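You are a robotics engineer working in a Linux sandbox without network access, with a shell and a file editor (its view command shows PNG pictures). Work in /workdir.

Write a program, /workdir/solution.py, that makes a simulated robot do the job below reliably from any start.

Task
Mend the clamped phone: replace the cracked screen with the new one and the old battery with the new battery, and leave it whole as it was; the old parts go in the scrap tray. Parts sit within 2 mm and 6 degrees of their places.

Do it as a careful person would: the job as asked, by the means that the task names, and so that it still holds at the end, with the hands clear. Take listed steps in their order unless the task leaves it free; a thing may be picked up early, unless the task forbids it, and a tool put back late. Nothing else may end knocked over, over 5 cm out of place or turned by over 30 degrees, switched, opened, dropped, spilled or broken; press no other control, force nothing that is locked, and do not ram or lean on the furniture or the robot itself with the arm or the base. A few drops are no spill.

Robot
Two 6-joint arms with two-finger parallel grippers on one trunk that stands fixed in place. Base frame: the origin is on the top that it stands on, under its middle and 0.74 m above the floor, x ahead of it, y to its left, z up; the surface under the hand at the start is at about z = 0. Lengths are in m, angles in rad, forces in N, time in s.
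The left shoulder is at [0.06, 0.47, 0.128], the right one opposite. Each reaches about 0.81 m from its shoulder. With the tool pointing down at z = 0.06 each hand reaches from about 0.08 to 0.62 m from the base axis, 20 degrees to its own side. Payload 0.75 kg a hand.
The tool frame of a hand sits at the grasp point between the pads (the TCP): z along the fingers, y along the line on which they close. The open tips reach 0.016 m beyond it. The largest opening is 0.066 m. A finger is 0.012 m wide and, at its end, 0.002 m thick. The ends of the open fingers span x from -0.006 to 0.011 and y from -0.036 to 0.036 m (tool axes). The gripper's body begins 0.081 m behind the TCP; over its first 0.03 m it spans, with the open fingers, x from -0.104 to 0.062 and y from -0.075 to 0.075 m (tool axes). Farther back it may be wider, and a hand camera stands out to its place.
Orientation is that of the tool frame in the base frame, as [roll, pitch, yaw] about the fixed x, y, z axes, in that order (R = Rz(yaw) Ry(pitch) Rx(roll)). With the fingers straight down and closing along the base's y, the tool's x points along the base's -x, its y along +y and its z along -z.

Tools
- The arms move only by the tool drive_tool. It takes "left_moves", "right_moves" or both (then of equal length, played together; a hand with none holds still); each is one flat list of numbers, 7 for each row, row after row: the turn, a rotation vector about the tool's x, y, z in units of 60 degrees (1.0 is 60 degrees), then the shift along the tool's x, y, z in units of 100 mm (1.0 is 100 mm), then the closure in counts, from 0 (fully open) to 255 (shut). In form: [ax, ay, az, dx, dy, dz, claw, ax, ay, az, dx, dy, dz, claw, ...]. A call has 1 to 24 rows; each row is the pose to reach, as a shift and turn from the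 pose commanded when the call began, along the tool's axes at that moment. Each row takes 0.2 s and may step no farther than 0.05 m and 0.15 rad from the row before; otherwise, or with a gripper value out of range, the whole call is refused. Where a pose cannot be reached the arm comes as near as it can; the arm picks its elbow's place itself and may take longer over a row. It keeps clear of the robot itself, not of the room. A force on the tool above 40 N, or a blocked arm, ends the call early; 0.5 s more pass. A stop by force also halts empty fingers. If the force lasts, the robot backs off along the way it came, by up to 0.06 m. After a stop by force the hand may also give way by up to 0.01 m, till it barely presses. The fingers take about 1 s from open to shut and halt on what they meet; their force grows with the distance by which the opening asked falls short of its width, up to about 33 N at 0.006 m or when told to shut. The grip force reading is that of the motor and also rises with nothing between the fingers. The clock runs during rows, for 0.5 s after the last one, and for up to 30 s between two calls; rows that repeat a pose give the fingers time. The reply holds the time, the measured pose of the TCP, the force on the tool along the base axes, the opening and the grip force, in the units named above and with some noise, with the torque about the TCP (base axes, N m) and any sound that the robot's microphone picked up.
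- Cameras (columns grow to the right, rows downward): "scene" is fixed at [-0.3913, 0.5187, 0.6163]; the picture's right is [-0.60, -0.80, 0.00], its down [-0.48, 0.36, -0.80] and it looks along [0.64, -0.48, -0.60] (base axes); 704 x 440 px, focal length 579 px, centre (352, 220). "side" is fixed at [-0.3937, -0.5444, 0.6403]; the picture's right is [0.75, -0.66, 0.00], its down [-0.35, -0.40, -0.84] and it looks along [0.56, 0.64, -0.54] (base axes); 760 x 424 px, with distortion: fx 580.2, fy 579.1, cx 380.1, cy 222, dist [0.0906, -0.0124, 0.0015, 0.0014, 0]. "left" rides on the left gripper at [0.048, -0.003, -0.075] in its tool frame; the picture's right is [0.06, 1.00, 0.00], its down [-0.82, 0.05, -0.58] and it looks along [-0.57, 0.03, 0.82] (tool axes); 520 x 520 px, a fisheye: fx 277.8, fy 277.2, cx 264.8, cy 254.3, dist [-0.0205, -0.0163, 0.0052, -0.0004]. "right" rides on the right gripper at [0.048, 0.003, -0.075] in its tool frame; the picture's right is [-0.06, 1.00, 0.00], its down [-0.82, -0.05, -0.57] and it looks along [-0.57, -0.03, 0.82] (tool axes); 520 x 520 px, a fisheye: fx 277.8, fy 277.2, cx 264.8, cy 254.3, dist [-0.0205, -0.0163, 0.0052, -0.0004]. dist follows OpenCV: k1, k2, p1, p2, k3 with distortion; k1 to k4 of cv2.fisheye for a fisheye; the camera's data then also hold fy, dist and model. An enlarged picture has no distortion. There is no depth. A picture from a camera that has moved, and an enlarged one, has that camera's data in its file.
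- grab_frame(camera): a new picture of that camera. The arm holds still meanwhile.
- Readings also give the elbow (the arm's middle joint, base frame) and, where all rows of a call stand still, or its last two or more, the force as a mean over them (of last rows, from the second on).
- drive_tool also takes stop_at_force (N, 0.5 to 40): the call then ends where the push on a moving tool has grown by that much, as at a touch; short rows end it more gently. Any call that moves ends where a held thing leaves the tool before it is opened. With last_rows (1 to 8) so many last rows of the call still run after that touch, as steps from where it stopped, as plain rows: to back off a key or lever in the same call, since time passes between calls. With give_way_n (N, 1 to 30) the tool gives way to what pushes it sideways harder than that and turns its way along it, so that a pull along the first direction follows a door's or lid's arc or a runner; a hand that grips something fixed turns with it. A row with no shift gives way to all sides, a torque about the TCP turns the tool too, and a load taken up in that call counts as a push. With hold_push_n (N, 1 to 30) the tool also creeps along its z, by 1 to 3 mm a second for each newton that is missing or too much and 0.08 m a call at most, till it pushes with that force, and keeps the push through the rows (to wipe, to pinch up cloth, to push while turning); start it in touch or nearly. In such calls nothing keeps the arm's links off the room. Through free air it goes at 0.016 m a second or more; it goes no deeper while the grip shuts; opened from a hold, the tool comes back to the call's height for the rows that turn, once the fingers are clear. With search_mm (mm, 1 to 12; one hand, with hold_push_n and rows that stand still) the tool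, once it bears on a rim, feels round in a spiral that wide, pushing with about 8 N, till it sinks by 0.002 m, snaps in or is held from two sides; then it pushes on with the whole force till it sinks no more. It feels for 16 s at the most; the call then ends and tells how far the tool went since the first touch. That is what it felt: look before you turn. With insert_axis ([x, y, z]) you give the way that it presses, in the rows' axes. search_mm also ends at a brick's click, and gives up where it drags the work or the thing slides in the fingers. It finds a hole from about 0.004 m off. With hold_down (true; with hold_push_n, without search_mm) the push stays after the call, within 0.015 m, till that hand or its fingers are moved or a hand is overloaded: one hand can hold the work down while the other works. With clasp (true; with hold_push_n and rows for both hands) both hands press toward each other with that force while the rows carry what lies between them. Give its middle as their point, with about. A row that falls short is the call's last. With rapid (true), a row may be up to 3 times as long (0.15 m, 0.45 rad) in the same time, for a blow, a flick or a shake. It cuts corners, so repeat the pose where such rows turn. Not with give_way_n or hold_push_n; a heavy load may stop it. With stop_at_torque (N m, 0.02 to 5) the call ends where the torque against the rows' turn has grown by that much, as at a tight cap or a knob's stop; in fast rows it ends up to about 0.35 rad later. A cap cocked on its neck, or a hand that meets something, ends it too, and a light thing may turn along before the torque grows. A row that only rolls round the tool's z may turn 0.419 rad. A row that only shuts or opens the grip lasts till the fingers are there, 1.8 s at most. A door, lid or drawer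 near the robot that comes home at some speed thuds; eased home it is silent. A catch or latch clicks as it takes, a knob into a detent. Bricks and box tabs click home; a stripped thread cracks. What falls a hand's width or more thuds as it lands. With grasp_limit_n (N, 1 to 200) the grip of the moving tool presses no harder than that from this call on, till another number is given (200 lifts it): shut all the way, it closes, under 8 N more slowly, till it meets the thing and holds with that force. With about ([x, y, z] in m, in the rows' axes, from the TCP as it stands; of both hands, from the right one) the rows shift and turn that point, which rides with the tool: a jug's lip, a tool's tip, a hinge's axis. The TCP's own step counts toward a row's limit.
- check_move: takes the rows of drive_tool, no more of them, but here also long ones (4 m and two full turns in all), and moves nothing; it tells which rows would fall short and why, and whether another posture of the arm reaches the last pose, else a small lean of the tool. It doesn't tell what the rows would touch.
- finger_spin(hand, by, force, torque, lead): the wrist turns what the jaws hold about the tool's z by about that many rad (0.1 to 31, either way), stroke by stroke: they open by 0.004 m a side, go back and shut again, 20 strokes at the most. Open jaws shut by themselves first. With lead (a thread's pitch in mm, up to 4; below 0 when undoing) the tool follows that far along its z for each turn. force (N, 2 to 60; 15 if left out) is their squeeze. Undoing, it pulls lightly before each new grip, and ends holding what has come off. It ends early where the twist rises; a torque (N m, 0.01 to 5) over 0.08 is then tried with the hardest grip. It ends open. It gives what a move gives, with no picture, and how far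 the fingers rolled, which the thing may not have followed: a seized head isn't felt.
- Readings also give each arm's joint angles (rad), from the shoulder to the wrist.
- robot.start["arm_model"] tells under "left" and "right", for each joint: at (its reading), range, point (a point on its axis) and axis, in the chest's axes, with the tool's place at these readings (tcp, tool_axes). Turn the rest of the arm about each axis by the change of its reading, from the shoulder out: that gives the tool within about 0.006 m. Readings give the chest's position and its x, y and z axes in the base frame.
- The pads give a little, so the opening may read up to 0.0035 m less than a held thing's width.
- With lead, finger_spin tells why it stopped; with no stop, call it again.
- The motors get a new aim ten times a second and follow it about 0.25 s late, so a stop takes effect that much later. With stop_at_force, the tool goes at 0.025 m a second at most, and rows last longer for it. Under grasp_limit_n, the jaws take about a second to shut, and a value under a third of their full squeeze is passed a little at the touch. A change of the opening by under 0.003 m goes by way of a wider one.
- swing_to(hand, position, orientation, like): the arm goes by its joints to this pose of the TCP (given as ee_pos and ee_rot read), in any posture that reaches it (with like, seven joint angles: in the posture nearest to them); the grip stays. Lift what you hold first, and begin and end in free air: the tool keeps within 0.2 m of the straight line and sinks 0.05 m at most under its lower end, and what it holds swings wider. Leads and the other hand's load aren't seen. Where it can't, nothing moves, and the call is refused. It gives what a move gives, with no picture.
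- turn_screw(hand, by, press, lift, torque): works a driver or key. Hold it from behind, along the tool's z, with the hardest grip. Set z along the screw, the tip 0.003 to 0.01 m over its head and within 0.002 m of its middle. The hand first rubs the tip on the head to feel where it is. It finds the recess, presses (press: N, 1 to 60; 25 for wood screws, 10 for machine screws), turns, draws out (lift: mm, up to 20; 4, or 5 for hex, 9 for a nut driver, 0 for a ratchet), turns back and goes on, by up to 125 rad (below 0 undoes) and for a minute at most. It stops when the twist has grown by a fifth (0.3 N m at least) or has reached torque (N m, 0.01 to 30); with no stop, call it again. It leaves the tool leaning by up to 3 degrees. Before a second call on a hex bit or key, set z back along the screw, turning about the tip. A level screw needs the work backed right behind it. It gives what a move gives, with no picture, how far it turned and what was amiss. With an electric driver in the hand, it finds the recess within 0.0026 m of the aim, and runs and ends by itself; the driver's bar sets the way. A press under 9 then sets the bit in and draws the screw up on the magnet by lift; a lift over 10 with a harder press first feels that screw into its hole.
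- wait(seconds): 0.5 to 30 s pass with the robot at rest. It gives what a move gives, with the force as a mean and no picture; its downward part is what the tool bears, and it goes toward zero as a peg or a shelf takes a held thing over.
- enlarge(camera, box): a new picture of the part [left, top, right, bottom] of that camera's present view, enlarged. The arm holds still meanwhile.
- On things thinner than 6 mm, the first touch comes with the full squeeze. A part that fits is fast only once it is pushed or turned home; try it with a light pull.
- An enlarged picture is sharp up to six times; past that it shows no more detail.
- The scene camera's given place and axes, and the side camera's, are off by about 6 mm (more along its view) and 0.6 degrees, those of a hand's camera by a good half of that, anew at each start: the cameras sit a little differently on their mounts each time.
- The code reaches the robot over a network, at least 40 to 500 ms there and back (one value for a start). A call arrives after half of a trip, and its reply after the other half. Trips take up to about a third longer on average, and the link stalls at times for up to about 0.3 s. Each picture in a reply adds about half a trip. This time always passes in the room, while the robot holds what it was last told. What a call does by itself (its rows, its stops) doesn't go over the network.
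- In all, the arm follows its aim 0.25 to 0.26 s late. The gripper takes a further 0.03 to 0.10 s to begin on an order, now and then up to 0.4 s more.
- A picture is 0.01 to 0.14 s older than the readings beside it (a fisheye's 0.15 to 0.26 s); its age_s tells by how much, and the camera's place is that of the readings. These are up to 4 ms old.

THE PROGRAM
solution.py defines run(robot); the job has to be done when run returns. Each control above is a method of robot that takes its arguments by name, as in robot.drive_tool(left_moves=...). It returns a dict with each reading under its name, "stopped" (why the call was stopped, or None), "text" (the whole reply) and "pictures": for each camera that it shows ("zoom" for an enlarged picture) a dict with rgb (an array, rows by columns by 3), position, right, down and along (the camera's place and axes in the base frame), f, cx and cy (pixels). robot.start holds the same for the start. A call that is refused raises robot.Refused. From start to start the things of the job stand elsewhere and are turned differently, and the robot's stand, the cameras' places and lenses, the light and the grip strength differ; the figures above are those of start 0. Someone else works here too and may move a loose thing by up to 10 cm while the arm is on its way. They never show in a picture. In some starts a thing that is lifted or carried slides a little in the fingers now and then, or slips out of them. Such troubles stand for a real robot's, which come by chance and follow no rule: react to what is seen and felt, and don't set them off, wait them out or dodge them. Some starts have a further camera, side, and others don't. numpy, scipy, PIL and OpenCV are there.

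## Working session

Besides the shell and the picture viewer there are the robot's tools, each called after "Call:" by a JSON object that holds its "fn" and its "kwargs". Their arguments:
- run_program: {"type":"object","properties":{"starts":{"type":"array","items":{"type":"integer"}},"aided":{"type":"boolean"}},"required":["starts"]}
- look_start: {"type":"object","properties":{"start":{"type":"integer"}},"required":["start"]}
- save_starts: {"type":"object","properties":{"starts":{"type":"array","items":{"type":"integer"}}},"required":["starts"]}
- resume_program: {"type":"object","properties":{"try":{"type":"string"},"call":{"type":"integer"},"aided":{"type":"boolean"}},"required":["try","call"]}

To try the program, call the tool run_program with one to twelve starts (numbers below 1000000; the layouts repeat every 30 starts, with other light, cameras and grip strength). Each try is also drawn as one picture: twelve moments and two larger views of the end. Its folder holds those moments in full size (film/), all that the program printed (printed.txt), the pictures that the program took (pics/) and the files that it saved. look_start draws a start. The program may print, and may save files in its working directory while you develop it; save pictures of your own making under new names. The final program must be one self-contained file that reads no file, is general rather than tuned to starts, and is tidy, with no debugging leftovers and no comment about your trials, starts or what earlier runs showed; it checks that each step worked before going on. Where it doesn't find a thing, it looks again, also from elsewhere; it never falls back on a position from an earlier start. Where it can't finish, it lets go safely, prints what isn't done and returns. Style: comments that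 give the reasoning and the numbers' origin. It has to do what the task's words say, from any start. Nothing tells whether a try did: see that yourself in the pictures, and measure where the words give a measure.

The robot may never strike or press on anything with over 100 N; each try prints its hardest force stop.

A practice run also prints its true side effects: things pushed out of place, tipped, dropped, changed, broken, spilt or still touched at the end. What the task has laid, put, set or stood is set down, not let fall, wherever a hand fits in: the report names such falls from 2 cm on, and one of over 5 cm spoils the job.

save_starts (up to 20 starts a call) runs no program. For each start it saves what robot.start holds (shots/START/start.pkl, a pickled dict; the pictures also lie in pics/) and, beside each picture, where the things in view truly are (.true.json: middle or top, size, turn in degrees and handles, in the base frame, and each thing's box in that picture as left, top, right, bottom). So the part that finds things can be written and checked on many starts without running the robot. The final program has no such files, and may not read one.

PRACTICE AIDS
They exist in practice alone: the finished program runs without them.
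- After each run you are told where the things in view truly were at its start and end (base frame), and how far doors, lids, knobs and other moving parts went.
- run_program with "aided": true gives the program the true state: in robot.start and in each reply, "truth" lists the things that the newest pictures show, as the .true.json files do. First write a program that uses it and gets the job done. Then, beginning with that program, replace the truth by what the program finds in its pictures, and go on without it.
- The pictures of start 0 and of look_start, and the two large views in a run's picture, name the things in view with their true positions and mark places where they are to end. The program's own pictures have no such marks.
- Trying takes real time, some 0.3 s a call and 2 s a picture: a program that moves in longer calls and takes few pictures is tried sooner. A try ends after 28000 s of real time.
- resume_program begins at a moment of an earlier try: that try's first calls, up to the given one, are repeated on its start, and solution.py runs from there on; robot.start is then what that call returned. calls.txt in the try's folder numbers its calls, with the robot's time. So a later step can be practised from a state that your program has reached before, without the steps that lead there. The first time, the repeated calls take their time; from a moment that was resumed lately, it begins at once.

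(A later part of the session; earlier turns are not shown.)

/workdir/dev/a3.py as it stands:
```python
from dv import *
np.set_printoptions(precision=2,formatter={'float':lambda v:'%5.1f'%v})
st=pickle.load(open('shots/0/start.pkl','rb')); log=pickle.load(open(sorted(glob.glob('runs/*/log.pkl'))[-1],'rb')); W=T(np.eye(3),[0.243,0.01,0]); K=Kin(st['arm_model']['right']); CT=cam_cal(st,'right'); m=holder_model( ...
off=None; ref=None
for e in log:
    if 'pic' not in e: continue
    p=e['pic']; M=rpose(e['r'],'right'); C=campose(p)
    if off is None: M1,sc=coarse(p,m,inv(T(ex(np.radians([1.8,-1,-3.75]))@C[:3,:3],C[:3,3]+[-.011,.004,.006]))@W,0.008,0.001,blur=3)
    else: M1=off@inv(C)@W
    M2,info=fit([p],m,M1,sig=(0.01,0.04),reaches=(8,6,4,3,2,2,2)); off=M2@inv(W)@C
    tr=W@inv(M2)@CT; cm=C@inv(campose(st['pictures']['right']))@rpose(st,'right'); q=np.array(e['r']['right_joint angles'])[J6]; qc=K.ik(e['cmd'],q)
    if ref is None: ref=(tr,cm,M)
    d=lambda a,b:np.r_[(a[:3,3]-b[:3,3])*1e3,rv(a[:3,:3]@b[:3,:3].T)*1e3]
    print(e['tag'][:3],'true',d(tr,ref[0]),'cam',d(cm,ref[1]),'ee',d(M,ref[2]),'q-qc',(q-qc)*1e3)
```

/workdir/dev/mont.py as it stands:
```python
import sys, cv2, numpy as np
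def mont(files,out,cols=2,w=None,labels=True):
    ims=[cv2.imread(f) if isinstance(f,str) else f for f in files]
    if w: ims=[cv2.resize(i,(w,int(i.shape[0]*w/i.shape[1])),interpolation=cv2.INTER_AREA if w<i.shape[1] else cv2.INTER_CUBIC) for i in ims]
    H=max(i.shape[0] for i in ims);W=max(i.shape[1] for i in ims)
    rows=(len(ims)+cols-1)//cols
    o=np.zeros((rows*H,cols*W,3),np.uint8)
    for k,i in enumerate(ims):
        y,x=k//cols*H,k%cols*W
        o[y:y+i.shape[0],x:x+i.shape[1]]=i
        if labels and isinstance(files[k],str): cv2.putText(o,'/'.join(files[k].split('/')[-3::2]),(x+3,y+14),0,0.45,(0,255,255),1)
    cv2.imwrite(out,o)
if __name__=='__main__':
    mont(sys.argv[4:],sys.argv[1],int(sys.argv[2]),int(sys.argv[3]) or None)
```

Call:
{"fn": "run_program", "kwargs": {"starts": [0], "aided": true}}

```text
start 0: the program ran to its end; ended at 66 s after 62 calls; force stops 0; side effects: none; picture: runs/010_start0/film.png
truly, at the start (base frame, m): new battery middle [0.226, 0.227, 0.014], turned -90.0 degrees; new screen middle [0.051, 0.234, 0.006], turned -9.0 degrees; cracked screen middle [0.243, 0.01, 0.027], turned -90.0 degrees; scrap top [0.268, -0.235, 0.004], turned -90.0 degrees; parts board middle [0.383, 0.01, 0.006], turned -90.0 degrees; scrap tray middle [0.268, -0.235, 0.012], turned -90.0 degrees; leaflet middle [0.57, -0.003, 0.133], turned -92.0 degrees; parts board middle [0.184, 0.229, 0.006], turned -90.0 degrees; earpiece middle [0.275, 0.52, 0.007], turned -90.0 degrees; key mat middle [0.211, 0.525, 0.015], turned -90.0 degrees; front shell middle [0.336, 0.565, 0.011], turned -90.0 degrees; parts board middle [0.273, 0.565, 0.006], turned -90.0 degrees; display window middle [0.275, 0.605,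 0.013], turned -90.0 degrees
truly, at the end (base frame, m): new battery middle [0.226, 0.227, 0.014], turned -90.0 degrees; new screen middle [0.051, 0.234, 0.006], turned -9.0 degrees; cracked screen middle [0.243, 0.01, 0.027], turned -90.0 degrees; scrap top [0.268, -0.235, 0.004], turned -90.0 degrees; parts board middle [0.383, 0.01, 0.006], turned -90.0 degrees; parts board middle [0.184, 0.229, 0.006], turned -90.0 degrees; earpiece middle [0.275, 0.52, 0.007], turned -90.0 degrees; scrap tray middle [0.268, -0.235, 0.012], turned -90.0 degrees; key mat middle [0.211, 0.525, 0.015], turned -90.0 degrees; front shell middle [0.336, 0.565, 0.011], turned -90.0 degrees; parts board middle [0.273, 0.565, 0.006], turned -90.0 degrees; leaflet middle [0.57, -0.003, 0.133], turned -92.0 degrees; display window middle [0.275, 0.605, 0.013], turned -90.0 degrees; small display middle [0.211, 0.61, 0.014], turned -90.0 degrees
```

```bash
cd /workdir; python3 dev/a3.py | sed 's/   */ /g'
```

```text
zer true [ 0.0 0.0 0.0 0.0 0.0 0.0] cam [ 0.0 0.0 0.0 0.0 0.0 0.0] ee [ 0.0 0.0 0.0 0.0 0.0 0.0] q-qc [ -2.6 9.6 14.5 -1.8 6.5 11.0]
zer true [ 0.0 0.2 0.1 0.7 -0.3 0.4] cam [ 0.0 0.2 0.0 0.6 -0.2 0.4] ee [ 0.0 0.2 0.1 0.0 0.0 0.0] q-qc [ -2.6 11.6 14.5 -1.8 4.5 11.0]
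zer true [ 0.0 -0.8 0.2 7.6 -0.3 0.7] cam [ 0.0 0.4 0.2 1.2 -0.5 0.6] ee [ 0.0 0.6 0.2 2.0 -0.0 2.0] q-qc [ -2.6 11.6 12.5 -1.8 4.5 11.0]
one true [ -2.6 5.0 -9.8 -8.4 4.9 11.7] cam [ -2.6 4.9 -9.9 -8.4 5.2 11.8] ee [ -2.6 5.3 -9.8 -8.0 5.1 12.8] q-qc [ 4.4 39.6 -1.5 0.2 3.5 7.0]
one true [ -2.9 3.6 -9.0 -3.9 8.0 12.2] cam [ -2.7 3.4 -9.1 -4.0 8.2 12.3] ee [ -2.9 3.7 -8.9 -3.9 9.0 11.7] q-qc [ 3.4 28.6 12.5 5.2 -3.5 4.0]
one true [ -3.0 3.9 -9.3 -4.1 5.0 17.1] cam [ -2.8 3.7 -9.4 -4.2 5.5 17.1] ee [ -3.0 4.0 -9.2 -3.0 7.0 17.8] q-qc [ 4.4 28.6 12.5 2.2 -5.5 0.0]
one true [ -3.0 4.4 -8.8 -7.3 6.6 9.2] cam [ -2.8 4.2 -8.8 -7.3 6.8 9.1] ee [ -2.9 4.5 -8.7 -6.9 7.1 10.8] q-qc [ 4.4 34.6 2.5 2.2 3.5 9.0]
one true [ -2.8 4.8 -8.6 -8.7 6.9 13.5] cam [ -2.7 4.7 -8.5 -8.6 7.9 13.7] ee [ -2.7 4.8 -8.4 -8.9 9.1 13.7] q-qc [ 4.4 37.6 -3.5 2.2 8.5 4.0]
one true [ -4.5 4.5 -9.9 -4.6 7.4 15.1] cam [ -4.3 4.4 -9.9 -4.3 7.5 15.1] ee [ -4.5 4.5 -9.9 -4.9 9.0 15.7] q-qc [ 6.4 30.6 12.5 3.2 -5.5 5.0]
one true [ -4.0 4.9 -9.1 -5.0 7.0 16.7] cam [ -3.8 4.9 -9.2 -5.0 7.3 16.7] ee [ -4.1 5.2 -9.0 -5.0 9.0 17.7] q-qc [ 6.4 34.6 5.5 3.2 -0.5 4.0]
one true [ -2.1 4.2 -8.8 -6.9 1.3 9.3] cam [ -2.1 4.1 -8.6 -7.0 1.6 9.1] ee [ -2.0 4.4 -8.7 -7.0 2.1 10.9] q-qc [ 4.4 34.6 3.5 -1.8 1.5 9.0]
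zer true [ -2.1 4.1 -8.7 -6.9 1.4 9.2] cam [ -2.1 3.9 -8.5 -7.0 1.6 9.1] ee [ -2.0 4.2 -8.6 -7.0 2.1 10.9] q-qc [ 4.4 32.6 5.5 -2.8 1.5 9.0]
zer true [ -2.1 3.9 -8.5 -6.9 1.2 9.2] cam [ -2.0 3.8 -8.4 -7.0 1.4 9.1] ee [ -2.0 4.1 -8.4 -7.0 2.1 10.9] q-qc [ 4.4 32.6 5.5 -2.8 -0.5 9.0]
zer true [ -2.0 3.8 -8.4 -6.7 1.3 9.2] cam [ -2.0 3.7 -8.3 -7.0 1.4 9.1] ee [ -2.0 4.0 -8.3 -7.0 2.1 10.9] q-qc [ 4.4 32.6 5.5 -2.8 -0.5 9.0]
zer true [ -2.0 3.7 -8.2 -6.8 1.3 9.2] cam [ -1.9 3.7 -8.1 -7.0 1.4 9.1] ee [ -1.9 3.9 -8.2 -7.0 2.1 10.9] q-qc [ 4.4 30.6 7.5 -2.8 -0.5 9.0]
zer true [ -2.0 3.6 -8.1 -6.7 1.1 9.1] cam [ -1.9 3.6 -8.0 -6.9 1.3 9.2] ee [ -1.9 3.8 -8.1 -7.0 2.1 10.9] q-qc [ 4.4 30.6 7.5 -2.8 -0.5 9.0]
ram true [ -1.9 3.5 -7.8 -6.6 1.1 9.2] cam [ -1.8 3.5 -7.7 -6.8 1.2 9.1] ee [ -1.9 3.8 -7.9 -7.0 2.1 10.9] q-qc [ 5.4 31.6 6.5 -1.8 2.5 10.0]
ram true [ -1.8 3.5 -7.6 -6.3 0.7 10.8] cam [ -1.7 3.8 -7.6 -6.2 1.0 10.8] ee [ -1.8 3.7 -7.6 -7.0 2.1 10.9] q-qc [ 6.4 30.6 5.5 -0.8 3.5 9.0]
ram true [ -1.5 2.9 -7.3 -8.2 1.5 12.6] cam [ -1.3 3.1 -7.2 -8.0 1.7 12.6] ee [ -1.4 3.0 -7.1 -8.0 2.1 13.9] q-qc [ 6.4 31.6 2.5 0.2 6.5 7.0]
ram true [ -0.9 2.7 -6.9 -7.5 1.0 12.7] cam [ -0.8 2.7 -6.9 -7.2 1.5 12.7] ee [ -0.9 2.8 -6.8 -7.0 2.0 13.9] q-qc [ 5.4 32.6 1.5 1.2 7.5 8.0]
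ram true [ -0.6 2.6 -6.6 -7.0 0.4 12.8] cam [ -0.5 2.6 -6.7 -6.8 1.3 12.8] ee [ -0.6 2.7 -6.5 -7.0 2.0 13.9] q-qc [ 6.4 33.6 0.5 2.2 8.5 7.0]
ram true [ 0.2 3.1 -7.3 -3.1 -2.8 12.7] cam [ 0.3 3.3 -7.4 -3.0 -2.3 12.6] ee [ 0.3 3.4 -7.3 -3.0 -2.0 13.1] q-qc [ 7.4 33.6 3.5 1.2 2.5 8.0]
ram true [ 1.4 2.5 -7.0 -2.9 -2.6 12.9] cam [ 1.6 2.6 -7.3 -2.9 -2.5 13.1] ee [ 1.4 2.7 -6.9 -3.0 -2.0 14.1] q-qc [ 4.4 34.6 2.5 2.2 3.5 5.0]
ram true [ 1.5 2.4 -6.8 -3.0 -3.1 12.9] cam [ 1.7 2.4 -7.1 -2.8 -2.6 13.1] ee [ 1.6 2.5 -6.7 -2.0 -2.0 14.1] q-qc [ 5.4 33.6 2.5 3.2 4.5 6.0]
ram true [ 2.8 1.8 -6.6 -3.0 -3.2 13.0] cam [ 2.8 1.8 -6.9 -2.6 -2.7 13.0] ee [ 2.8 2.1 -6.7 -2.0 -2.0 14.1] q-qc [ 5.4 34.6 1.5 4.2 5.5 6.0]
ram true [ 4.0 0.1 -6.3 2.8 -3.3 13.3] cam [ 4.1 1.3 -6.5 -2.5 -2.3 13.1] ee [ 4.1 1.3 -6.2 -2.0 -2.0 14.1] q-qc [ 2.4 35.6 0.5 5.2 6.5 3.0]
ram true [ 4.5 0.1 -6.5 7.5 -6.3 13.2] cam [ 4.5 1.3 -6.9 2.7 -5.9 13.6] ee [ 4.5 1.1 -6.5 4.0 -5.0 14.1] q-qc [ 3.4 31.6 10.5 4.2 -3.5 4.0]
ram true [ 4.5 -0.3 -6.3 6.4 -6.0 13.8] cam [ 4.6 1.0 -6.5 1.8 -5.7 14.2] ee [ 4.5 0.8 -6.2 2.0 -5.0 14.1] q-qc [ 4.4 30.6 9.5 5.2 -0.5 3.0]
ram true [ 5.6 -0.8 -6.0 6.9 -6.8 13.8] cam [ 5.6 -0.0 -6.1 1.7 -5.8 14.0] ee [ 5.7 0.4 -6.0 2.0 -5.0 14.1] q-qc [ 2.4 31.6 8.5 6.2 0.5 3.0]
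ram true [ 5.7 -1.0 -5.7 7.2 -7.2 13.9] cam [ 5.7 -0.2 -5.7 1.8 -5.9 14.1] ee [ 5.8 0.2 -5.7 2.0 -5.0 14.1] q-qc [ 3.4 32.6 7.5 7.2 3.5 4.0]
```

```bash
cd /workdir; ls; ls dev runs; cat dev/lib0.py
```

```text
dev
pics
runs
shots
solution.py
start0
dev:
a1.pkl
a1.py
a2.py
a3.py
c1.py
c2.py
c3.py
c4.py
dv.py
e1.py
e2.py
e3.py
e4.py
e5.py
e6.py
kin.py
kin_in.py
lib0.py
m1.png
m2.png
m3.png
mont.py
p.png
plot.py
vis0.py

runs:
002_start1
004_start0
005_start0
006_start0
007_start0
007_start2
007_start3
008_start0
009_start0
009_start3
010_start0
import numpy as np, pickle, cv2
from scipy.spatial.transform import Rotation as Rot
np.set_printoptions(precision=4, suppress=True, linewidth=160)
LOG=[]
def T(R,p):
    M=np.eye(4); M[:3,:3]=R; M[:3,3]=p; return M
def inv(M): return T(M[:3,:3].T,-M[:3,:3].T@M[:3,3])
def rv(R): return Rot.from_matrix(R).as_rotvec()
def ex(v): return Rot.from_rotvec(v).as_matrix()
def down(yaw):
    "tool pointing down, tool x at this yaw"
    c,s=np.cos(yaw),np.sin(yaw)
    return np.array([[c,s,0],[s,-c,0],[0,0,-1.]])
class Arm:
    def __init__(s,robot,side):
        s.r=robot; s.side=side; s.last=robot.start; s.cmd=s.pose(); s.claw=0
    def pose(s):
        return T(Rot.from_euler('xyz',s.last[s.side+'_ee_rot']).as_matrix(),s.last[s.side+'_ee_pos'])
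    def note(s,r,what):
        s.last=r
        LOG.append(dict(what=what,side=s.side,cmd=s.cmd.copy(),claw=s.claw,r={k:v for k,v in r.items() if k!='pictures'}))
        return r
    def swing(s,M):
        r=s.r.swing_to(hand=s.side,position=list(map(float,M[:3,3])),orientation=list(map(float,Rot.from_matrix(M[:3,:3]).as_euler('xyz'))))
        s.cmd=M.copy(); return s.note(r,'swing')
    def rows(s,poses,claw=None,**kw):
        if claw is not None: s.claw=claw
        rows=[]
        for P in poses:
            D=inv(s.cmd)@P
            rows+=list(rv(D[:3,:3])/np.radians(60))+list(D[:3,3]*10)+[s.claw]
        r=s.r.drive_tool(**{s.side+'_moves':[float(x) for x in rows]},**kw)
        s.cmd=poses[-1].copy(); return s.note(r,('rows',len(poses),kw))
    def move(s,M,step=0.03,hold=0,claw=None,**kw):
        w=rv(M[:3,:3]@s.cmd[:3,:3].T); d=M[:3,3]-s.cmd[:3,3]
        n=int(max(1,np.ceil(np.linalg.norm(d)/step),np.ceil(np.linalg.norm(w)/0.14)))
        ps=[T(ex(w*k/n)@s.cmd[:3,:3],s.cmd[:3,3]+d*k/n) for k in range(1,n+1)]+[M]*hold
        for i in range(0,len(ps),24): r=s.rows(ps[i:i+24],claw,**kw)
        return r
    def wait(s,t): return s.note(s.r.wait(seconds=t),'wait')
    def show(s,tag=''):
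        P=s.pose(); L=s.last; d=s.side
        print(tag,'t=%.1f'%L['time_s'],'p',P[:3,3],'err mm',((P[:3,3]-s.cmd[:3,3])*1e3).round(1),'deg',np.degrees(rv(P[:3,:3]@s.cmd[:3,:3].T)).round(2),'F',L[d+'_contact_force'],'open',L[d+'_opening'],L[d+'_grasp_force'],L['stopped'] or '')
def savelog(): pickle.dump(LOG,open('log.pkl','wb'))
def campose(p):
    R=np.c_[p['right'],p['down'],p['along']].astype(float); u,_,vt=np.linalg.svd(R)
    return T(u@vt,p['position'])
def project(p,X):
    "camera-frame points -> pixels"
    X=np.asarray(X,float); m=p.get('model'); fy=p.get('fy',p['f'])
    if m=='fisheye':
        r=np.hypot(X[...,0],X[...,1])+1e-12; th=np.arctan2(r,X[...,2]); k=p['dist']
        s=th*(1+k[0]*th**2+k[1]*th**4+k[2]*th**6+k[3]*th**8)/r; x,y=X[...,0]*s,X[...,1]*s
    else:
        x,y=X[...,0]/X[...,2],X[...,1]/X[...,2]
        if m=='radial':
            k1,k2,p1,p2,k3=p['dist']; r2=x*x+y*y; s=1+k1*r2+k2*r2**2+k3*r2**3
            x,y=x*s+2*p1*x*y+p2*(r2+2*x*x),y*s+p1*(r2+2*y*y)+2*p2*x*y
    return np.stack([p['f']*x+p['cx'],fy*y+p['cy']],-1)
def app(M,X): return np.asarray(X,float)@M[:3,:3].T+M[:3,3]
def box3(c,s):
    return np.array([[c[0]+a*s[0]/2,c[1]+b*s[1]/2,c[2]+d*s[2]/2] for a in(-1,1) for b in(-1,1) for d in(-1,1)])
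def zoom_on(robot,cam,pic,X,pad=8,C=None):
    uv=project(pic,app(inv(campose(pic) if C is None else C),X)); h,w=pic['rgb'].shape[:2]
    b=[max(0,uv[:,0].min()-pad),max(0,uv[:,1].min()-pad),min(w,uv[:,0].max()+pad),min(h,uv[:,1].max()+pad)]
    return robot.enlarge(camera=cam,box=[int(round(x)) for x in b])['pictures']['zoom']
def look_at(eye,target,yaw):
    "tool pose whose hand camera is at eye and looks at target; the tool x is about at yaw"
    a=np.array(target,float)-eye; a/=np.linalg.norm(a)
    y=np.array([np.sin(yaw),-np.cos(yaw),0]); y-=a*(a@y); y/=np.linalg.norm(y)
    ang=np.radians(25); e=np.cross(y,a)
    z=a*np.cos(ang)+e*np.sin(ang); x=np.cross(y,z); R=np.c_[x,y,z]
    return T(R,eye-R@np.array([0.048,0,-0.075]))
```

```bash
cd /workdir; cat dev/kin.py dev/vis0.py dev/dv.py; nproc; free -g
```

```text
import sys; sys.path.insert(0,'/workdir/dev')
from lib0 import *
J6=[0,1,3,4,5,6]
class Kin:
    def __init__(s,m,chest=np.array([0,0,0.128])):
        s.at=np.array(m['at'])[J6]; s.pt=np.array(m['point'])[J6]+chest; s.ax=np.array(m['axis'],float)[J6]
        s.ax/=np.linalg.norm(s.ax,axis=1)[:,None]
        s.T0=T(Rot.from_matrix(np.array(m['tool_axes']).T).as_matrix(),np.array(m['tcp'])+chest)
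    def fk(s,q):
        M=np.eye(4); A=[];P=[]
        for a,p,d in zip(s.ax,s.pt,q-s.at):
            A.append(M[:3,:3]@a); P.append(M[:3,:3]@p+M[:3,3])
            R=ex(a*d); M=M@T(R,p-R@p)
        M=M@s.T0; A=np.array(A);P=np.array(P)
        return M,np.vstack([np.cross(A,M[:3,3]-P).T,A.T])
    def ik(s,M,q):
        q=np.array(q,float)
        for _ in range(30):
            F,J=s.fk(q); e=np.r_[M[:3,3]-F[:3,3],rv(M[:3,:3]@F[:3,:3].T)]
            d=np.linalg.solve(J,e); q+=d*min(1,0.3/np.abs(d).max()) if np.abs(d).max()>0 else 0
            if np.abs(d).max()<1e-9: break
        return q
def rpose(r,side): return T(Rot.from_euler('xyz',r[side+'_ee_rot']).as_matrix(),r[side+'_ee_pos'])
import json,glob
def load(f):
    f=f.replace('.png','').replace('.json','')
    p=json.load(open(f+'.json')); p['rgb']=cv2.imread(f+'.png')[:,:,::-1].copy(); p['file']=f
    for k in ('position','right','down','along','dist'):
        if k in p: p[k]=np.array(p[k],float)
    return p
def ray(p,uv):
    uv=np.asarray(uv,float); x=(uv[...,0]-p['cx'])/p['f']; y=(uv[...,1]-p['cy'])/p.get('fy',p['f'])
    if p.get('model')=='fisheye':
        rd=np.hypot(x,y)+1e-12; th=rd.copy(); k=p['dist']
        for _ in range(10): th=rd/(1+k[0]*th**2+k[1]*th**4+k[2]*th**6+k[3]*th**8)
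        return np.stack([x/rd*np.sin(th),y/rd*np.sin(th),np.cos(th)],-1)
    d=np.stack([x,y,np.ones_like(x)],-1); return d/np.linalg.norm(d,axis=-1,keepdims=True)
def onz(p,uv,z,C=None):
    C=campose(p) if C is None else C
    d=ray(p,uv)@C[:3,:3].T; return C[:3,3]+d*((z-C[2,3])/d[...,2])[...,None]
MM=1e-3; GAMMA=[1.0]; HALF=[0.5]
DARK=np.array([1,1,1])/3.; LIGHT=-DARK; ORANGE=np.array([-.7,0,.7]); BLUE=-ORANGE; GREEN=np.array([.5,-1,.5]); ANY=np.zeros(3)
class Block:
    """A box with rounded corners in a part's frame, given in mm. tone: the colour change from it to what lies around it."""
    def __init__(s,x,y,z,r=0.,tone=None,bevel=0.,sides='xXyYc',top=False,gap=2.5):
        s.lo,s.hi=np.array([x[0],y[0],z[0]])*MM,np.array([x[1],y[1],z[1]])*MM
        s.tone,s.bevel,s.top=tone,bevel*MM,top
        P,N=[],[]; m=max(r,0.8)
        for key,ax,k in (('x',0,0),('X',0,1),('y',1,0),('Y',1,1)):
            span=(y,x)[ax]
            if key in sides:
                n=int(np.clip(round((span[1]-span[0]-2*m)/gap/4)*4,4,40))
                for t in np.linspace(span[0]+m,span[1]-m,n):
                    P.append((x[k],t) if ax==0 else (t,y[k])); N.append((2*k-1,0) if ax==0 else (0,2*k-1))
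        if r>=2 and 'c' in sides:
            n=3
            for a in (np.arange(4*n)+.5)*np.pi/2/n:
                c,sn=np.cos(a),np.sin(a)
                P.append(((x[1]-r if c>0 else x[0]+r)+r*c,(y[1]-r if sn>0 else y[0]+r)+r*sn)); N.append((c,sn))
        s.P=np.c_[np.reshape(P,(-1,2))*MM,np.zeros(len(P))]; s.N=np.c_[np.reshape(N,(-1,2)),np.zeros(len(P))]
    def outline(s,eye):
        P=s.P.copy(); P[:,2]=s.hi[2]
        low=(np.einsum('ij,ij->i',eye-P,s.N)>0)&(not s.top)
        P[:,2]=np.where(low,s.lo[2]+s.bevel,s.hi[2]-s.bevel); P-=s.bevel*s.N
        D=np.cross([0,0,1.],s.N); out=np.cross(D,eye-P); out/=np.linalg.norm(out,axis=1)[:,None]
        return P+s.bevel*out,D
    def hides(s,eye,X,margin):
        d=X-eye; d[np.abs(d)<1e-9]=1e-9
        grow=np.array([margin,margin,0])
        a,b=(s.lo-grow-eye)/d,(s.hi+grow-eye)/d
        t0,t1=np.minimum(a,b).max(1),np.maximum(a,b).min(1)
        return (t0<t1)&(t0<1-0.7*MM/np.linalg.norm(d,axis=1))
class Line:
    """A straight edge from a to b (mm); seen from the camera, its thing lies to the left of it."""
    lo=hi=np.zeros(3)
    def __init__(s,a,b,tone,n=10,trim=(0.1,0.9)):
        a,b=np.array(a)*MM,np.array(b)*MM; s.tone=tone
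        s.P=a+np.linspace(*trim,n)[:,None]*(b-a); s.D=np.tile((b-a)/np.linalg.norm(b-a),(n,1))
    def outline(s,eye): return s.P,s.D
    def hides(s,eye,X,margin): return np.zeros(len(X),bool)
def edges(model,pose,others=(),margin=0.6*MM):
    eye=inv(pose)[:3,3]; out=[]
    for i,b in enumerate(model):
        if b.tone is None or not len(b.P): continue
        P,D=b.outline(eye); ok=np.ones(len(P),bool)
        for o in model:
            if o is not b and o.hi[2]>o.lo[2]: ok&=~o.hides(eye,P,margin)
        for om,op in others:
            M=inv(op)@pose
            for o in om: ok&=~o.hides(inv(op)[:3,3],app(M,P),margin)
        out.append((P[ok],D[ok],np.tile(b.tone,(ok.sum(),1)),np.c_[np.full(ok.sum(),i),np.nonzero(ok)[0]]))
    return [np.concatenate(x) for x in zip(*out)]
def prep(p,sigma=0.8):
    if 'img' not in p: p['img']=cv2.GaussianBlur((p['rgb'].astype(np.float32)/255+0.001),(0,0),sigma); p['lin']=(p['rgb'].astype(np.float32)/255)**2.2
    return p['img']
def normals(p,pose,P,D):
    uv=project(p,app(pose,P)); t=project(p,app(pose,P+D*1e-4))-uv; t/=np.linalg.norm(t,axis=1)[:,None]+1e-12
    return uv,t,np.c_[-t[:,1],t[:,0]]
def seek(p,uv,t,n,tone,reach):
    img=prep(p); s=np.arange(-reach-3,reach+3.1,0.5)
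    G=uv[:,None,None,:]+s[None,:,None,None]*n[:,None,None,:]+np.array([-2.,0,2])[None,None,:,None]*t[:,None,None,:]
    G=(G-(0.65 if p.get('model')=='fisheye' else 0.3)).astype(np.float32).reshape(len(uv),-1,2)
    v=cv2.remap(img,G,None,cv2.INTER_LINEAR,borderMode=cv2.BORDER_REPLICATE).reshape(len(uv),len(s),3,3).mean(2)
    d=v[:,4:]-v[:,:-4]; s=s[2:-2]
    g=np.where(tone.any(1)[:,None],np.einsum('ijk,ik->ij',d,tone),np.linalg.norm(d,axis=2)/1.7)
    peak=(g[:,1:-1]>=g[:,:-2])&(g[:,1:-1]>g[:,2:])
    k=1+np.argmax(peak*np.sqrt(np.maximum(g[:,1:-1],0))*np.exp(-.5*(s[1:-1]/reach)**2)*(np.abs(s[1:-1])<=reach),axis=1); i=np.arange(len(uv))
    strength=np.where(peak[i,k-1],np.clip((g[i,k]-0.008)/0.03,0,1),0)
    # the lens blurs light, not grey values: the edge is the centroid of the slope in linear light
    lin=cv2.remap(p['lin'],G,None,cv2.INTER_LINEAR,borderMode=cv2.BORDER_REPLICATE).reshape(len(uv),-1,3,3).mean(2)
    dl=np.einsum('ijk,ik->ij',lin[:,3:-1]-lin[:,1:-3],np.where(tone.any(1)[:,None],tone,d[i,k]))
    off=s[k]
    for _ in range(3):
        w=np.maximum(dl,0)**2*np.exp(-.5*((s-off[:,None])/1.3)**2)+1e-15*(s==s[k][:,None])
        off=(w*s).sum(1)/w.sum(1)
    return off,strength
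def inside(p,uv,X,m=4):
    h,w=p['rgb'].shape[:2]
    ok=(uv[:,0]>m)&(uv[:,0]<w-m)&(uv[:,1]>m)&(uv[:,1]<h-m)&(X[:,2]>0.01)
    if p.get('model')=='fisheye': ok&=np.hypot(uv[:,0]-p['cx'],uv[:,1]-p['cy'])<285
    if 'mask' in p: ok[ok]=p['mask'][uv[ok,1].astype(int),uv[ok,0].astype(int)]==0
    return ok
def nudge(pose,x): return pose@T(ex(x[3:]),x[:3])
def matches(p,model,pose,reach,others=()):
    P,D,tone,ids=edges(model,pose,others); uv,t,n=normals(p,pose,P,D); ok=inside(p,uv,app(pose,P))
    P,uv,t,n,tone,ids=P[ok],uv[ok],t[ok],n[ok],tone[ok],ids[ok]
    if not len(P): return P,uv,n,np.zeros(0),ids
    off,w=seek(p,uv,t,n,tone,reach)
    return P,uv+off[:,None]*n,n,w,ids
def fit(pics,model,pose,sig=(0.01,0.1),reaches=(10,6,4,3,2,2),others=()):
    prior=np.repeat(1/np.array(sig,float),3) if len(sig)==2 else 1/np.array(sig,float); p0=pose
    for reach in reaches:
        ms=[matches(p,model,pose,reach,others) for p in pics]
        res=lambda M:np.concatenate([np.einsum('ij,ij->i',project(p,app(M,m[0]))-m[1],m[2]) for p,m in zip(pics,ms)])
        w0=np.concatenate([m[3] for m in ms])
        for it in range(4):
            r=res(pose); J=np.stack([(res(nudge(pose,e*1e-5))-r)/1e-5 for e in np.eye(6)],1)
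            c=max(0.5,reach*0.5/(1+it)); w=w0/(1+(r/c)**2)**2/0.5**2/4
            E=inv(p0)@pose; x=np.r_[E[:3,3],rv(E[:3,:3])]
            H=J.T@(J*w[:,None])+np.diag(prior**2)
            pose=nudge(pose,-np.linalg.solve(H,J.T@(w*r)+prior**2*x))
    r=res(pose); good=(np.abs(r)<1)&(w0>0.2)
    return pose,dict(n=len(r),good=good.mean() if len(r) else 0,rms=np.sqrt(np.mean(r[good]**2)) if good.any() else 9,sd=np.sqrt(np.diag(np.linalg.inv(H))))
def coarse(p,model,pose,span,step,yaws=(0,),others=(),blur=2.0):
    img=cv2.GaussianBlur(prep(p),(0,0),blur); gx=cv2.Sobel(img,-1,1,0,scale=blur/4); gy=cv2.Sobel(img,-1,0,1,scale=blur/4)
    g=np.arange(-span,span+step/2,step); S=np.stack(np.meshgrid(g,g),-1).reshape(-1,2); best=(-1,None)
    for a in yaws:
        M=nudge(pose,np.array([0,0,0,0,0,a])); P,D,tone,_=edges(model,M,others); k=max(1,len(P)//150); P,D,tone=P[::k],D[::k],tone[::k]
        uv,t,n=normals(p,M,P,D); G=project(p,app(M,P[None]+np.c_[S,np.zeros(len(S))][:,None])).astype(np.float32)
        d=cv2.remap(gx,G,None,cv2.INTER_LINEAR)*n[None,:,0,None]+cv2.remap(gy,G,None,cv2.INTER_LINEAR)*n[None,:,1,None]
        v=np.where(tone.any(1),np.einsum('ijk,jk->ij',d,tone),np.linalg.norm(d,axis=2)/1.7)
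        sc=np.tanh(v/0.06).mean(1); i=np.argmax(sc)
        if sc[i]>best[0]: best=(sc[i],nudge(M,np.r_[S[i],0,0,0,0]))
    return best[1],best[0]
def draw(p,items,scale=1,gamma=0.7,reach=2):
    im=cv2.resize((255*(p['rgb'][:,:,::-1]/255.)**gamma).astype(np.uint8),None,fx=scale,fy=scale,interpolation=cv2.INTER_CUBIC)
    for it in items:
        model,pose=it[:2]; others=it[2] if len(it)>2 else ()
        P,q,n,w,_=matches(p,model,pose,reach,others); uv=project(p,app(pose,P))
        for a,b,ww in zip(uv,q,w):
            c=(0,255,0) if np.linalg.norm(a-b)<1 and ww>0.2 else (0,0,255)
            cv2.circle(im,tuple(int(round(v*16)) for v in (a+.5)*scale-.5),16,c,-1,cv2.LINE_AA,4)
    return im
import sys; sys.path.insert(0,'/workdir/dev')
from kin import *
from mont import mont
from plot import *
exec(open('/workdir/dev/vis0.py').read())
from scipy.optimize import least_squares
def joint_fit(views,make,par,free,rounds=(4,3,2,2),verbose=True):
    """views: list of [pics,pose]; make(par)->model. fits poses and free params"""
    par=dict(par)
    for reach in rounds:
        model=make(par)
        ms=[[matches(p,model,v[1],reach) for p in v[0]] for v in views]
        def res(x,only=None):
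            pr=dict(par); pr.update({k:par[k]+x[i] for i,k in enumerate(free)}); m=make(pr); out=[]
            for j,v in enumerate(views):
                M=nudge(v[1],x[len(free)+6*j:len(free)+6*j+6]*[1e-3,1e-3,1e-3,1e-2,1e-2,1e-2]); eye=inv(M)[:3,3]
                O=[b.outline(eye)[0] if len(b.P) else None for b in m]
                for p,(P,q,n,w,ids) in zip(v[0],ms[j]):
                    if not len(ids): continue
                    X=np.zeros((len(ids),3))
                    for bi in np.unique(ids[:,0]):
                        k=ids[:,0]==bi; X[k]=O[bi][np.minimum(ids[k,1],len(O[bi])-1)]
                    out.append(np.einsum('ij,ij->i',project(p,app(M,X))-q,n)*np.sqrt(w))
            return np.concatenate(out+[x*0.02])
        x=np.zeros(len(free)+6*len(views))
        for it in range(3):
            r=res(x)
            if it==0:
                J=np.zeros((len(r),len(x)))
                for i in range(len(free)): d=np.zeros(len(x)); d[i]=1e-4; J[:,i]=(res(x+d)-r)/1e-4
                owner=np.concatenate([np.full(len(m[4]),j) for j in range(len(views)) for m in ms[j]]); nr=len(owner)
                for a in range(6):
                    d=np.zeros(len(x)); d[len(free)+a::6]=1e-4; dr=(res(x+d)-r)/1e-4
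                    J[np.arange(nr),len(free)+6*owner+a]=dr[:nr]
                J[nr:]=np.eye(len(x))*0.02
            for _ in range(4):
                w=1/(1+((r)/max(0.4,reach/4))**2)**2; H=J.T@(J*w[:,None]); dx=-np.linalg.solve(H,J.T@(w*r)); x+=dx; r=r+J@dx
        for i,k in enumerate(free): par[k]+=x[i]
        for j,v in enumerate(views): v[1]=nudge(v[1],x[len(free)+6*j:len(free)+6*j+6]*[1e-3,1e-3,1e-3,1e-2,1e-2,1e-2])
        sd=np.sqrt(np.diag(np.linalg.inv(H)))*0.5
    if verbose: print('med',np.median(np.abs(r[r!=0])),' '.join('%s=%.2f(%.2f)'%(k,par[k],sd[i]) for i,k in enumerate(free)))
    return par
def holder_model(screen=True):
    m=[Block((-40,40),(-98,98),(0,6),1,DARK,1,gap=4),
      Block((-20,20),(67.2,79.2),(6,23),0.5,ORANGE,0.6,sides='xXY',gap=1.5),
      Block((-20,20),(-79.2,-67.2),(6,23),0.5,ORANGE,0.6,sides='xXy',gap=1.5),
      Block((-29,29),(-65,65),(6,24),0),Block((-8,8),(-100,-80),(6,23),0)]
    if screen: m+=[Block((-29.8,29.8),(-66,66),(29,29.2),6.5,DARK,0,top=True,gap=3)]
    return m
FP=dict(a=(9.48,-.07,16.04),b=(-.8,-.26,15.57),c=(-17.29,4.44,-29),d=(17.21,20.66,-26))
def finger_model(o=66):
    m=[]
    for sg in (1,-1):
        A,B,C,D=[(x,sg*(o/2+y),z) for x,y,z in FP.values()]
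        for u,v,n,tr in ((D,A,14,(0.0,0.93)),(A,B,8,(0.2,0.8)),(B,C,16,(0.04,1))):
            m.append(Line(u,v,DARK,n,tr) if sg>0 else Line(v,u,DARK,n,(1-tr[1],1-tr[0])))
    return m
def cam_cal(st,side):
    p=st['pictures'][side]; N=inv(campose(p))@rpose(st,side); m=finger_model()
    M,sc=coarse(p,m,N,0.008,0.0005,blur=2)
    return fit([p],m,M,sig=(0.004,0.005),reaches=(12,8,6,4,3,2))[0]
2
               total        used        free      shared  buff/cache   available
Mem:               3           0           3           0           0           3
Swap:              0           0           0
```

```bash
cd /workdir; cat dev/kin_in.py | head -30; cat dev/e6.py; cat dev/e5.py; cat dev/mont.py dev/plot.py; ls shots/0 shots/0/pics; ls runs/010_start0
```

```text
J6=[0,1,3,4,5,6]
class Kin:
    def __init__(s,m,chest=np.array([0,0,0.128])):
        s.at=np.array(m['at'])[J6]; s.pt=np.array(m['point'])[J6]+chest; s.ax=np.array(m['axis'],float)[J6]
        s.ax/=np.linalg.norm(s.ax,axis=1)[:,None]
        s.T0=T(Rot.from_matrix(np.array(m['tool_axes']).T).as_matrix(),np.array(m['tcp'])+chest)
    def fk(s,q):
        M=np.eye(4); A=[];P=[]
        for a,p,d in zip(s.ax,s.pt,q-s.at):
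            A.append(M[:3,:3]@a); P.append(M[:3,:3]@p+M[:3,3])
            R=ex(a*d); M=M@T(R,p-R@p)
        M=M@s.T0; A=np.array(A);P=np.array(P)
        return M,np.vstack([np.cross(A,M[:3,3]-P).T,A.T])
    def ik(s,M,q):
        q=np.array(q,float)
        for _ in range(30):
            F,J=s.fk(q); e=np.r_[M[:3,3]-F[:3,3],rv(M[:3,:3]@F[:3,:3].T)]
            d=np.linalg.solve(J,e); q+=d*min(1,0.3/np.abs(d).max()) if np.abs(d).max()>0 else 0
            if np.abs(d).max()<1e-9: break
        return q
def rpose(r,side): return T(Rot.from_euler('xyz',r[side+'_ee_rot']).as_matrix(),r[side+'_ee_pos'])
def run(robot):
    A=Arm(robot,'right'); K=Kin(robot.start['arm_model']['right'])
    Arm(robot,'left').swing(T(down(np.pi),[0.30,0.35,0.22]))
    A.swing(T(down(-np.pi/2),[0.243,0.01,0.14])); M0=A.cmd.copy()
    q0=K.ik(M0,np.array(A.last['right_joint angles'])[J6])
    def sh(tag):
        r=robot.enlarge(camera='right',box=[150,10,380,270]); LOG[-1]['pic']=r['pictures']['zoom']; LOG[-1]['tag']=tag; LOG[-1]['r2']={k:v for k,v in r.items() if k!='pictures'}
    sg=np.array([1,1,-1,1,1,1])
    for i in range(3): A.rows([M0]*3); sh('zero')
    for i in range(8):
        A.rows([K.fk(q0+sg*0.035*t)[0] for t in (0.3,0.6,1,1,0.75,0.5,0.25,0,0,0,0,0,0)]); sh('one')
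    for i in range(5): A.rows([M0]*3); sh('zero')
    for i in range(14): A.rows([K.fk(q0-sg*0.001*(i+1))[0]]*4); sh('ramp')
    savelog()
def run(robot):
    A=Arm(robot,'right'); K=Kin(robot.start['arm_model']['right'])
    Arm(robot,'left').swing(T(down(np.pi),[0.30,0.35,0.22]))
    A.swing(T(down(-np.pi/2),[0.243,0.01,0.11])); M0=A.cmd.copy()
    q0=K.ik(M0,np.array(A.last['right_joint angles'])[J6]); rng=np.random.default_rng(0)
    def model(q):
        J=K.fk(q)[1]; r=-J[2,1]
        return np.array([0,-52*r+5,-9,0.5,-0.8,0])*1e-3, np.array([4.6,27*r-0.5,8,2.4,2.5,4.5])*1e-3
    for method in ('ff','ff2','dither','dither2'):
        bias=np.zeros(6); E=[]
        for t in range(10):
            G=T(ex(rng.normal(size=3)*0.004)@M0[:3,:3],M0[:3,3]+rng.normal(size=3)*0.003); qg=K.ik(G,q0); es=[]
            for it in range(4):
                q=K.ik(A.pose(),q0); sag,f=model(q); d=qg-q; mid=qg+sag+bias
                if method=='ff': qs=[mid+0.9*f*np.clip(d/0.001,-1,1)]*4+[mid]
                elif method=='ff2': qs=[mid+0.8*f*np.clip(d/0.002,-1,1)]*6+[mid]
                elif method=='dither': qs=[mid+f*np.where(d>0,1,-1)*a for a in (1.3,1.3,-1.3,1.2,-1.1,1.0,-0.9,0.8,-0.7,0.6,-0.4,0)]
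                else: qs=[mid+f*np.array([1,1,-1,1,1,1])*a for a in (1.6,-1.6,1.5,-1.4,1.3,-1.2,1.1,-1,0.9,-0.8,0.7,-0.6,0.4,0)]
                A.rows([K.fk(x)[0] for x in qs]); P=A.pose()
                bias+=(0.5 if method[0]=='f' else 0.7)*(qg-K.ik(P,q0))
                es.append(np.r_[(P[:3,3]-G[:3,3])*1e3,np.degrees(np.linalg.norm(rv(P[:3,:3]@G[:3,:3].T)))])
            E.append(es)
        E=np.array(E); print(method,'bias',(bias*1e3).round(1)); print(np.sqrt((E[1:]**2).mean(0)).round(2).tolist())
import sys, cv2, numpy as np
def mont(files,out,cols=2,w=None,labels=True):
    ims=[cv2.imread(f) if isinstance(f,str) else f for f in files]
    if w: ims=[cv2.resize(i,(w,int(i.shape[0]*w/i.shape[1])),interpolation=cv2.INTER_AREA if w<i.shape[1] else cv2.INTER_CUBIC) for i in ims]
    H=max(i.shape[0] for i in ims);W=max(i.shape[1] for i in ims)
    rows=(len(ims)+cols-1)//cols
    o=np.zeros((rows*H,cols*W,3),np.uint8)
    for k,i in enumerate(ims):
        y,x=k//cols*H,k%cols*W
        o[y:y+i.shape[0],x:x+i.shape[1]]=i
        if labels and isinstance(files[k],str): cv2.putText(o,'/'.join(files[k].split('/')[-3::2]),(x+3,y+14),0,0.45,(0,255,255),1)
    cv2.imwrite(out,o)
if __name__=='__main__':
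    mont(sys.argv[4:],sys.argv[1],int(sys.argv[2]),int(sys.argv[3]) or None)
import cv2, numpy as np
COL=[(200,60,0),(0,0,220),(0,150,0),(160,0,160),(0,140,200),(90,90,90)]
def panel(series,w=700,h=200,title='',line=True):
    im=np.full((h,w,3),255,np.uint8)
    S=[(np.arange(len(s)),np.asarray(s,float)) if not isinstance(s,tuple) else (np.asarray(s[0],float),np.asarray(s[1],float)) for s in series]
    x0=min(np.nanmin(s[0]) for s in S);x1=max(np.nanmax(s[0]) for s in S);y0=min(np.nanmin(s[1]) for s in S);y1=max(np.nanmax(s[1]) for s in S)
    if y1==y0:y1+=1
    if x1==x0:x1+=1
    X=lambda x:(55+(x-x0)/(x1-x0)*(w-65));Y=lambda y:(h-18-(y-y0)/(y1-y0)*(h-30))
    def ticks(a,b):
        s=10**np.floor(np.log10((b-a)/3)); s*= 5 if (b-a)/s>15 else 2 if (b-a)/s>7 else 1
        return np.arange(np.ceil(a/s)*s,b,s)
    for t in ticks(y0,y1): cv2.line(im,(55,int(Y(t))),(w,int(Y(t))),(225,)*3);cv2.putText(im,'%.5g'%round(t,8),(2,int(Y(t))+4),0,0.38,(0,0,0))
    for t in ticks(x0,x1): cv2.line(im,(int(X(t)),0),(int(X(t)),h-18),(225,)*3);cv2.putText(im,'%.5g'%round(t,8),(int(X(t))-8,h-4),0,0.38,(0,0,0))
    for k,(x,y) in enumerate(S):
        ok=np.isfinite(y); p=np.c_[X(x[ok]),Y(y[ok])].astype(np.int32)
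        if line: cv2.polylines(im,[p],False,COL[k%6],1,cv2.LINE_AA)
        for q in p: cv2.circle(im,tuple(map(int,q)),2,COL[k%6],-1)
    cv2.putText(im,title,(60,12),0,0.45,(0,0,0))
    return im
def save(rows,out='/workdir/dev/p.png'): cv2.imwrite(out,np.vstack([np.hstack(r) for r in rows]))
shots/0:
pics
start.pkl

shots/0/pics:
000_left.json
000_left.png
000_left.true.json
000_right.json
000_right.png
000_right.true.json
000_scene.json
000_scene.png
000_scene.true.json
000_side.json
000_side.png
000_side.true.json
calls.txt
film
film.png
log.pkl
pics
printed.txt
solution.py
```

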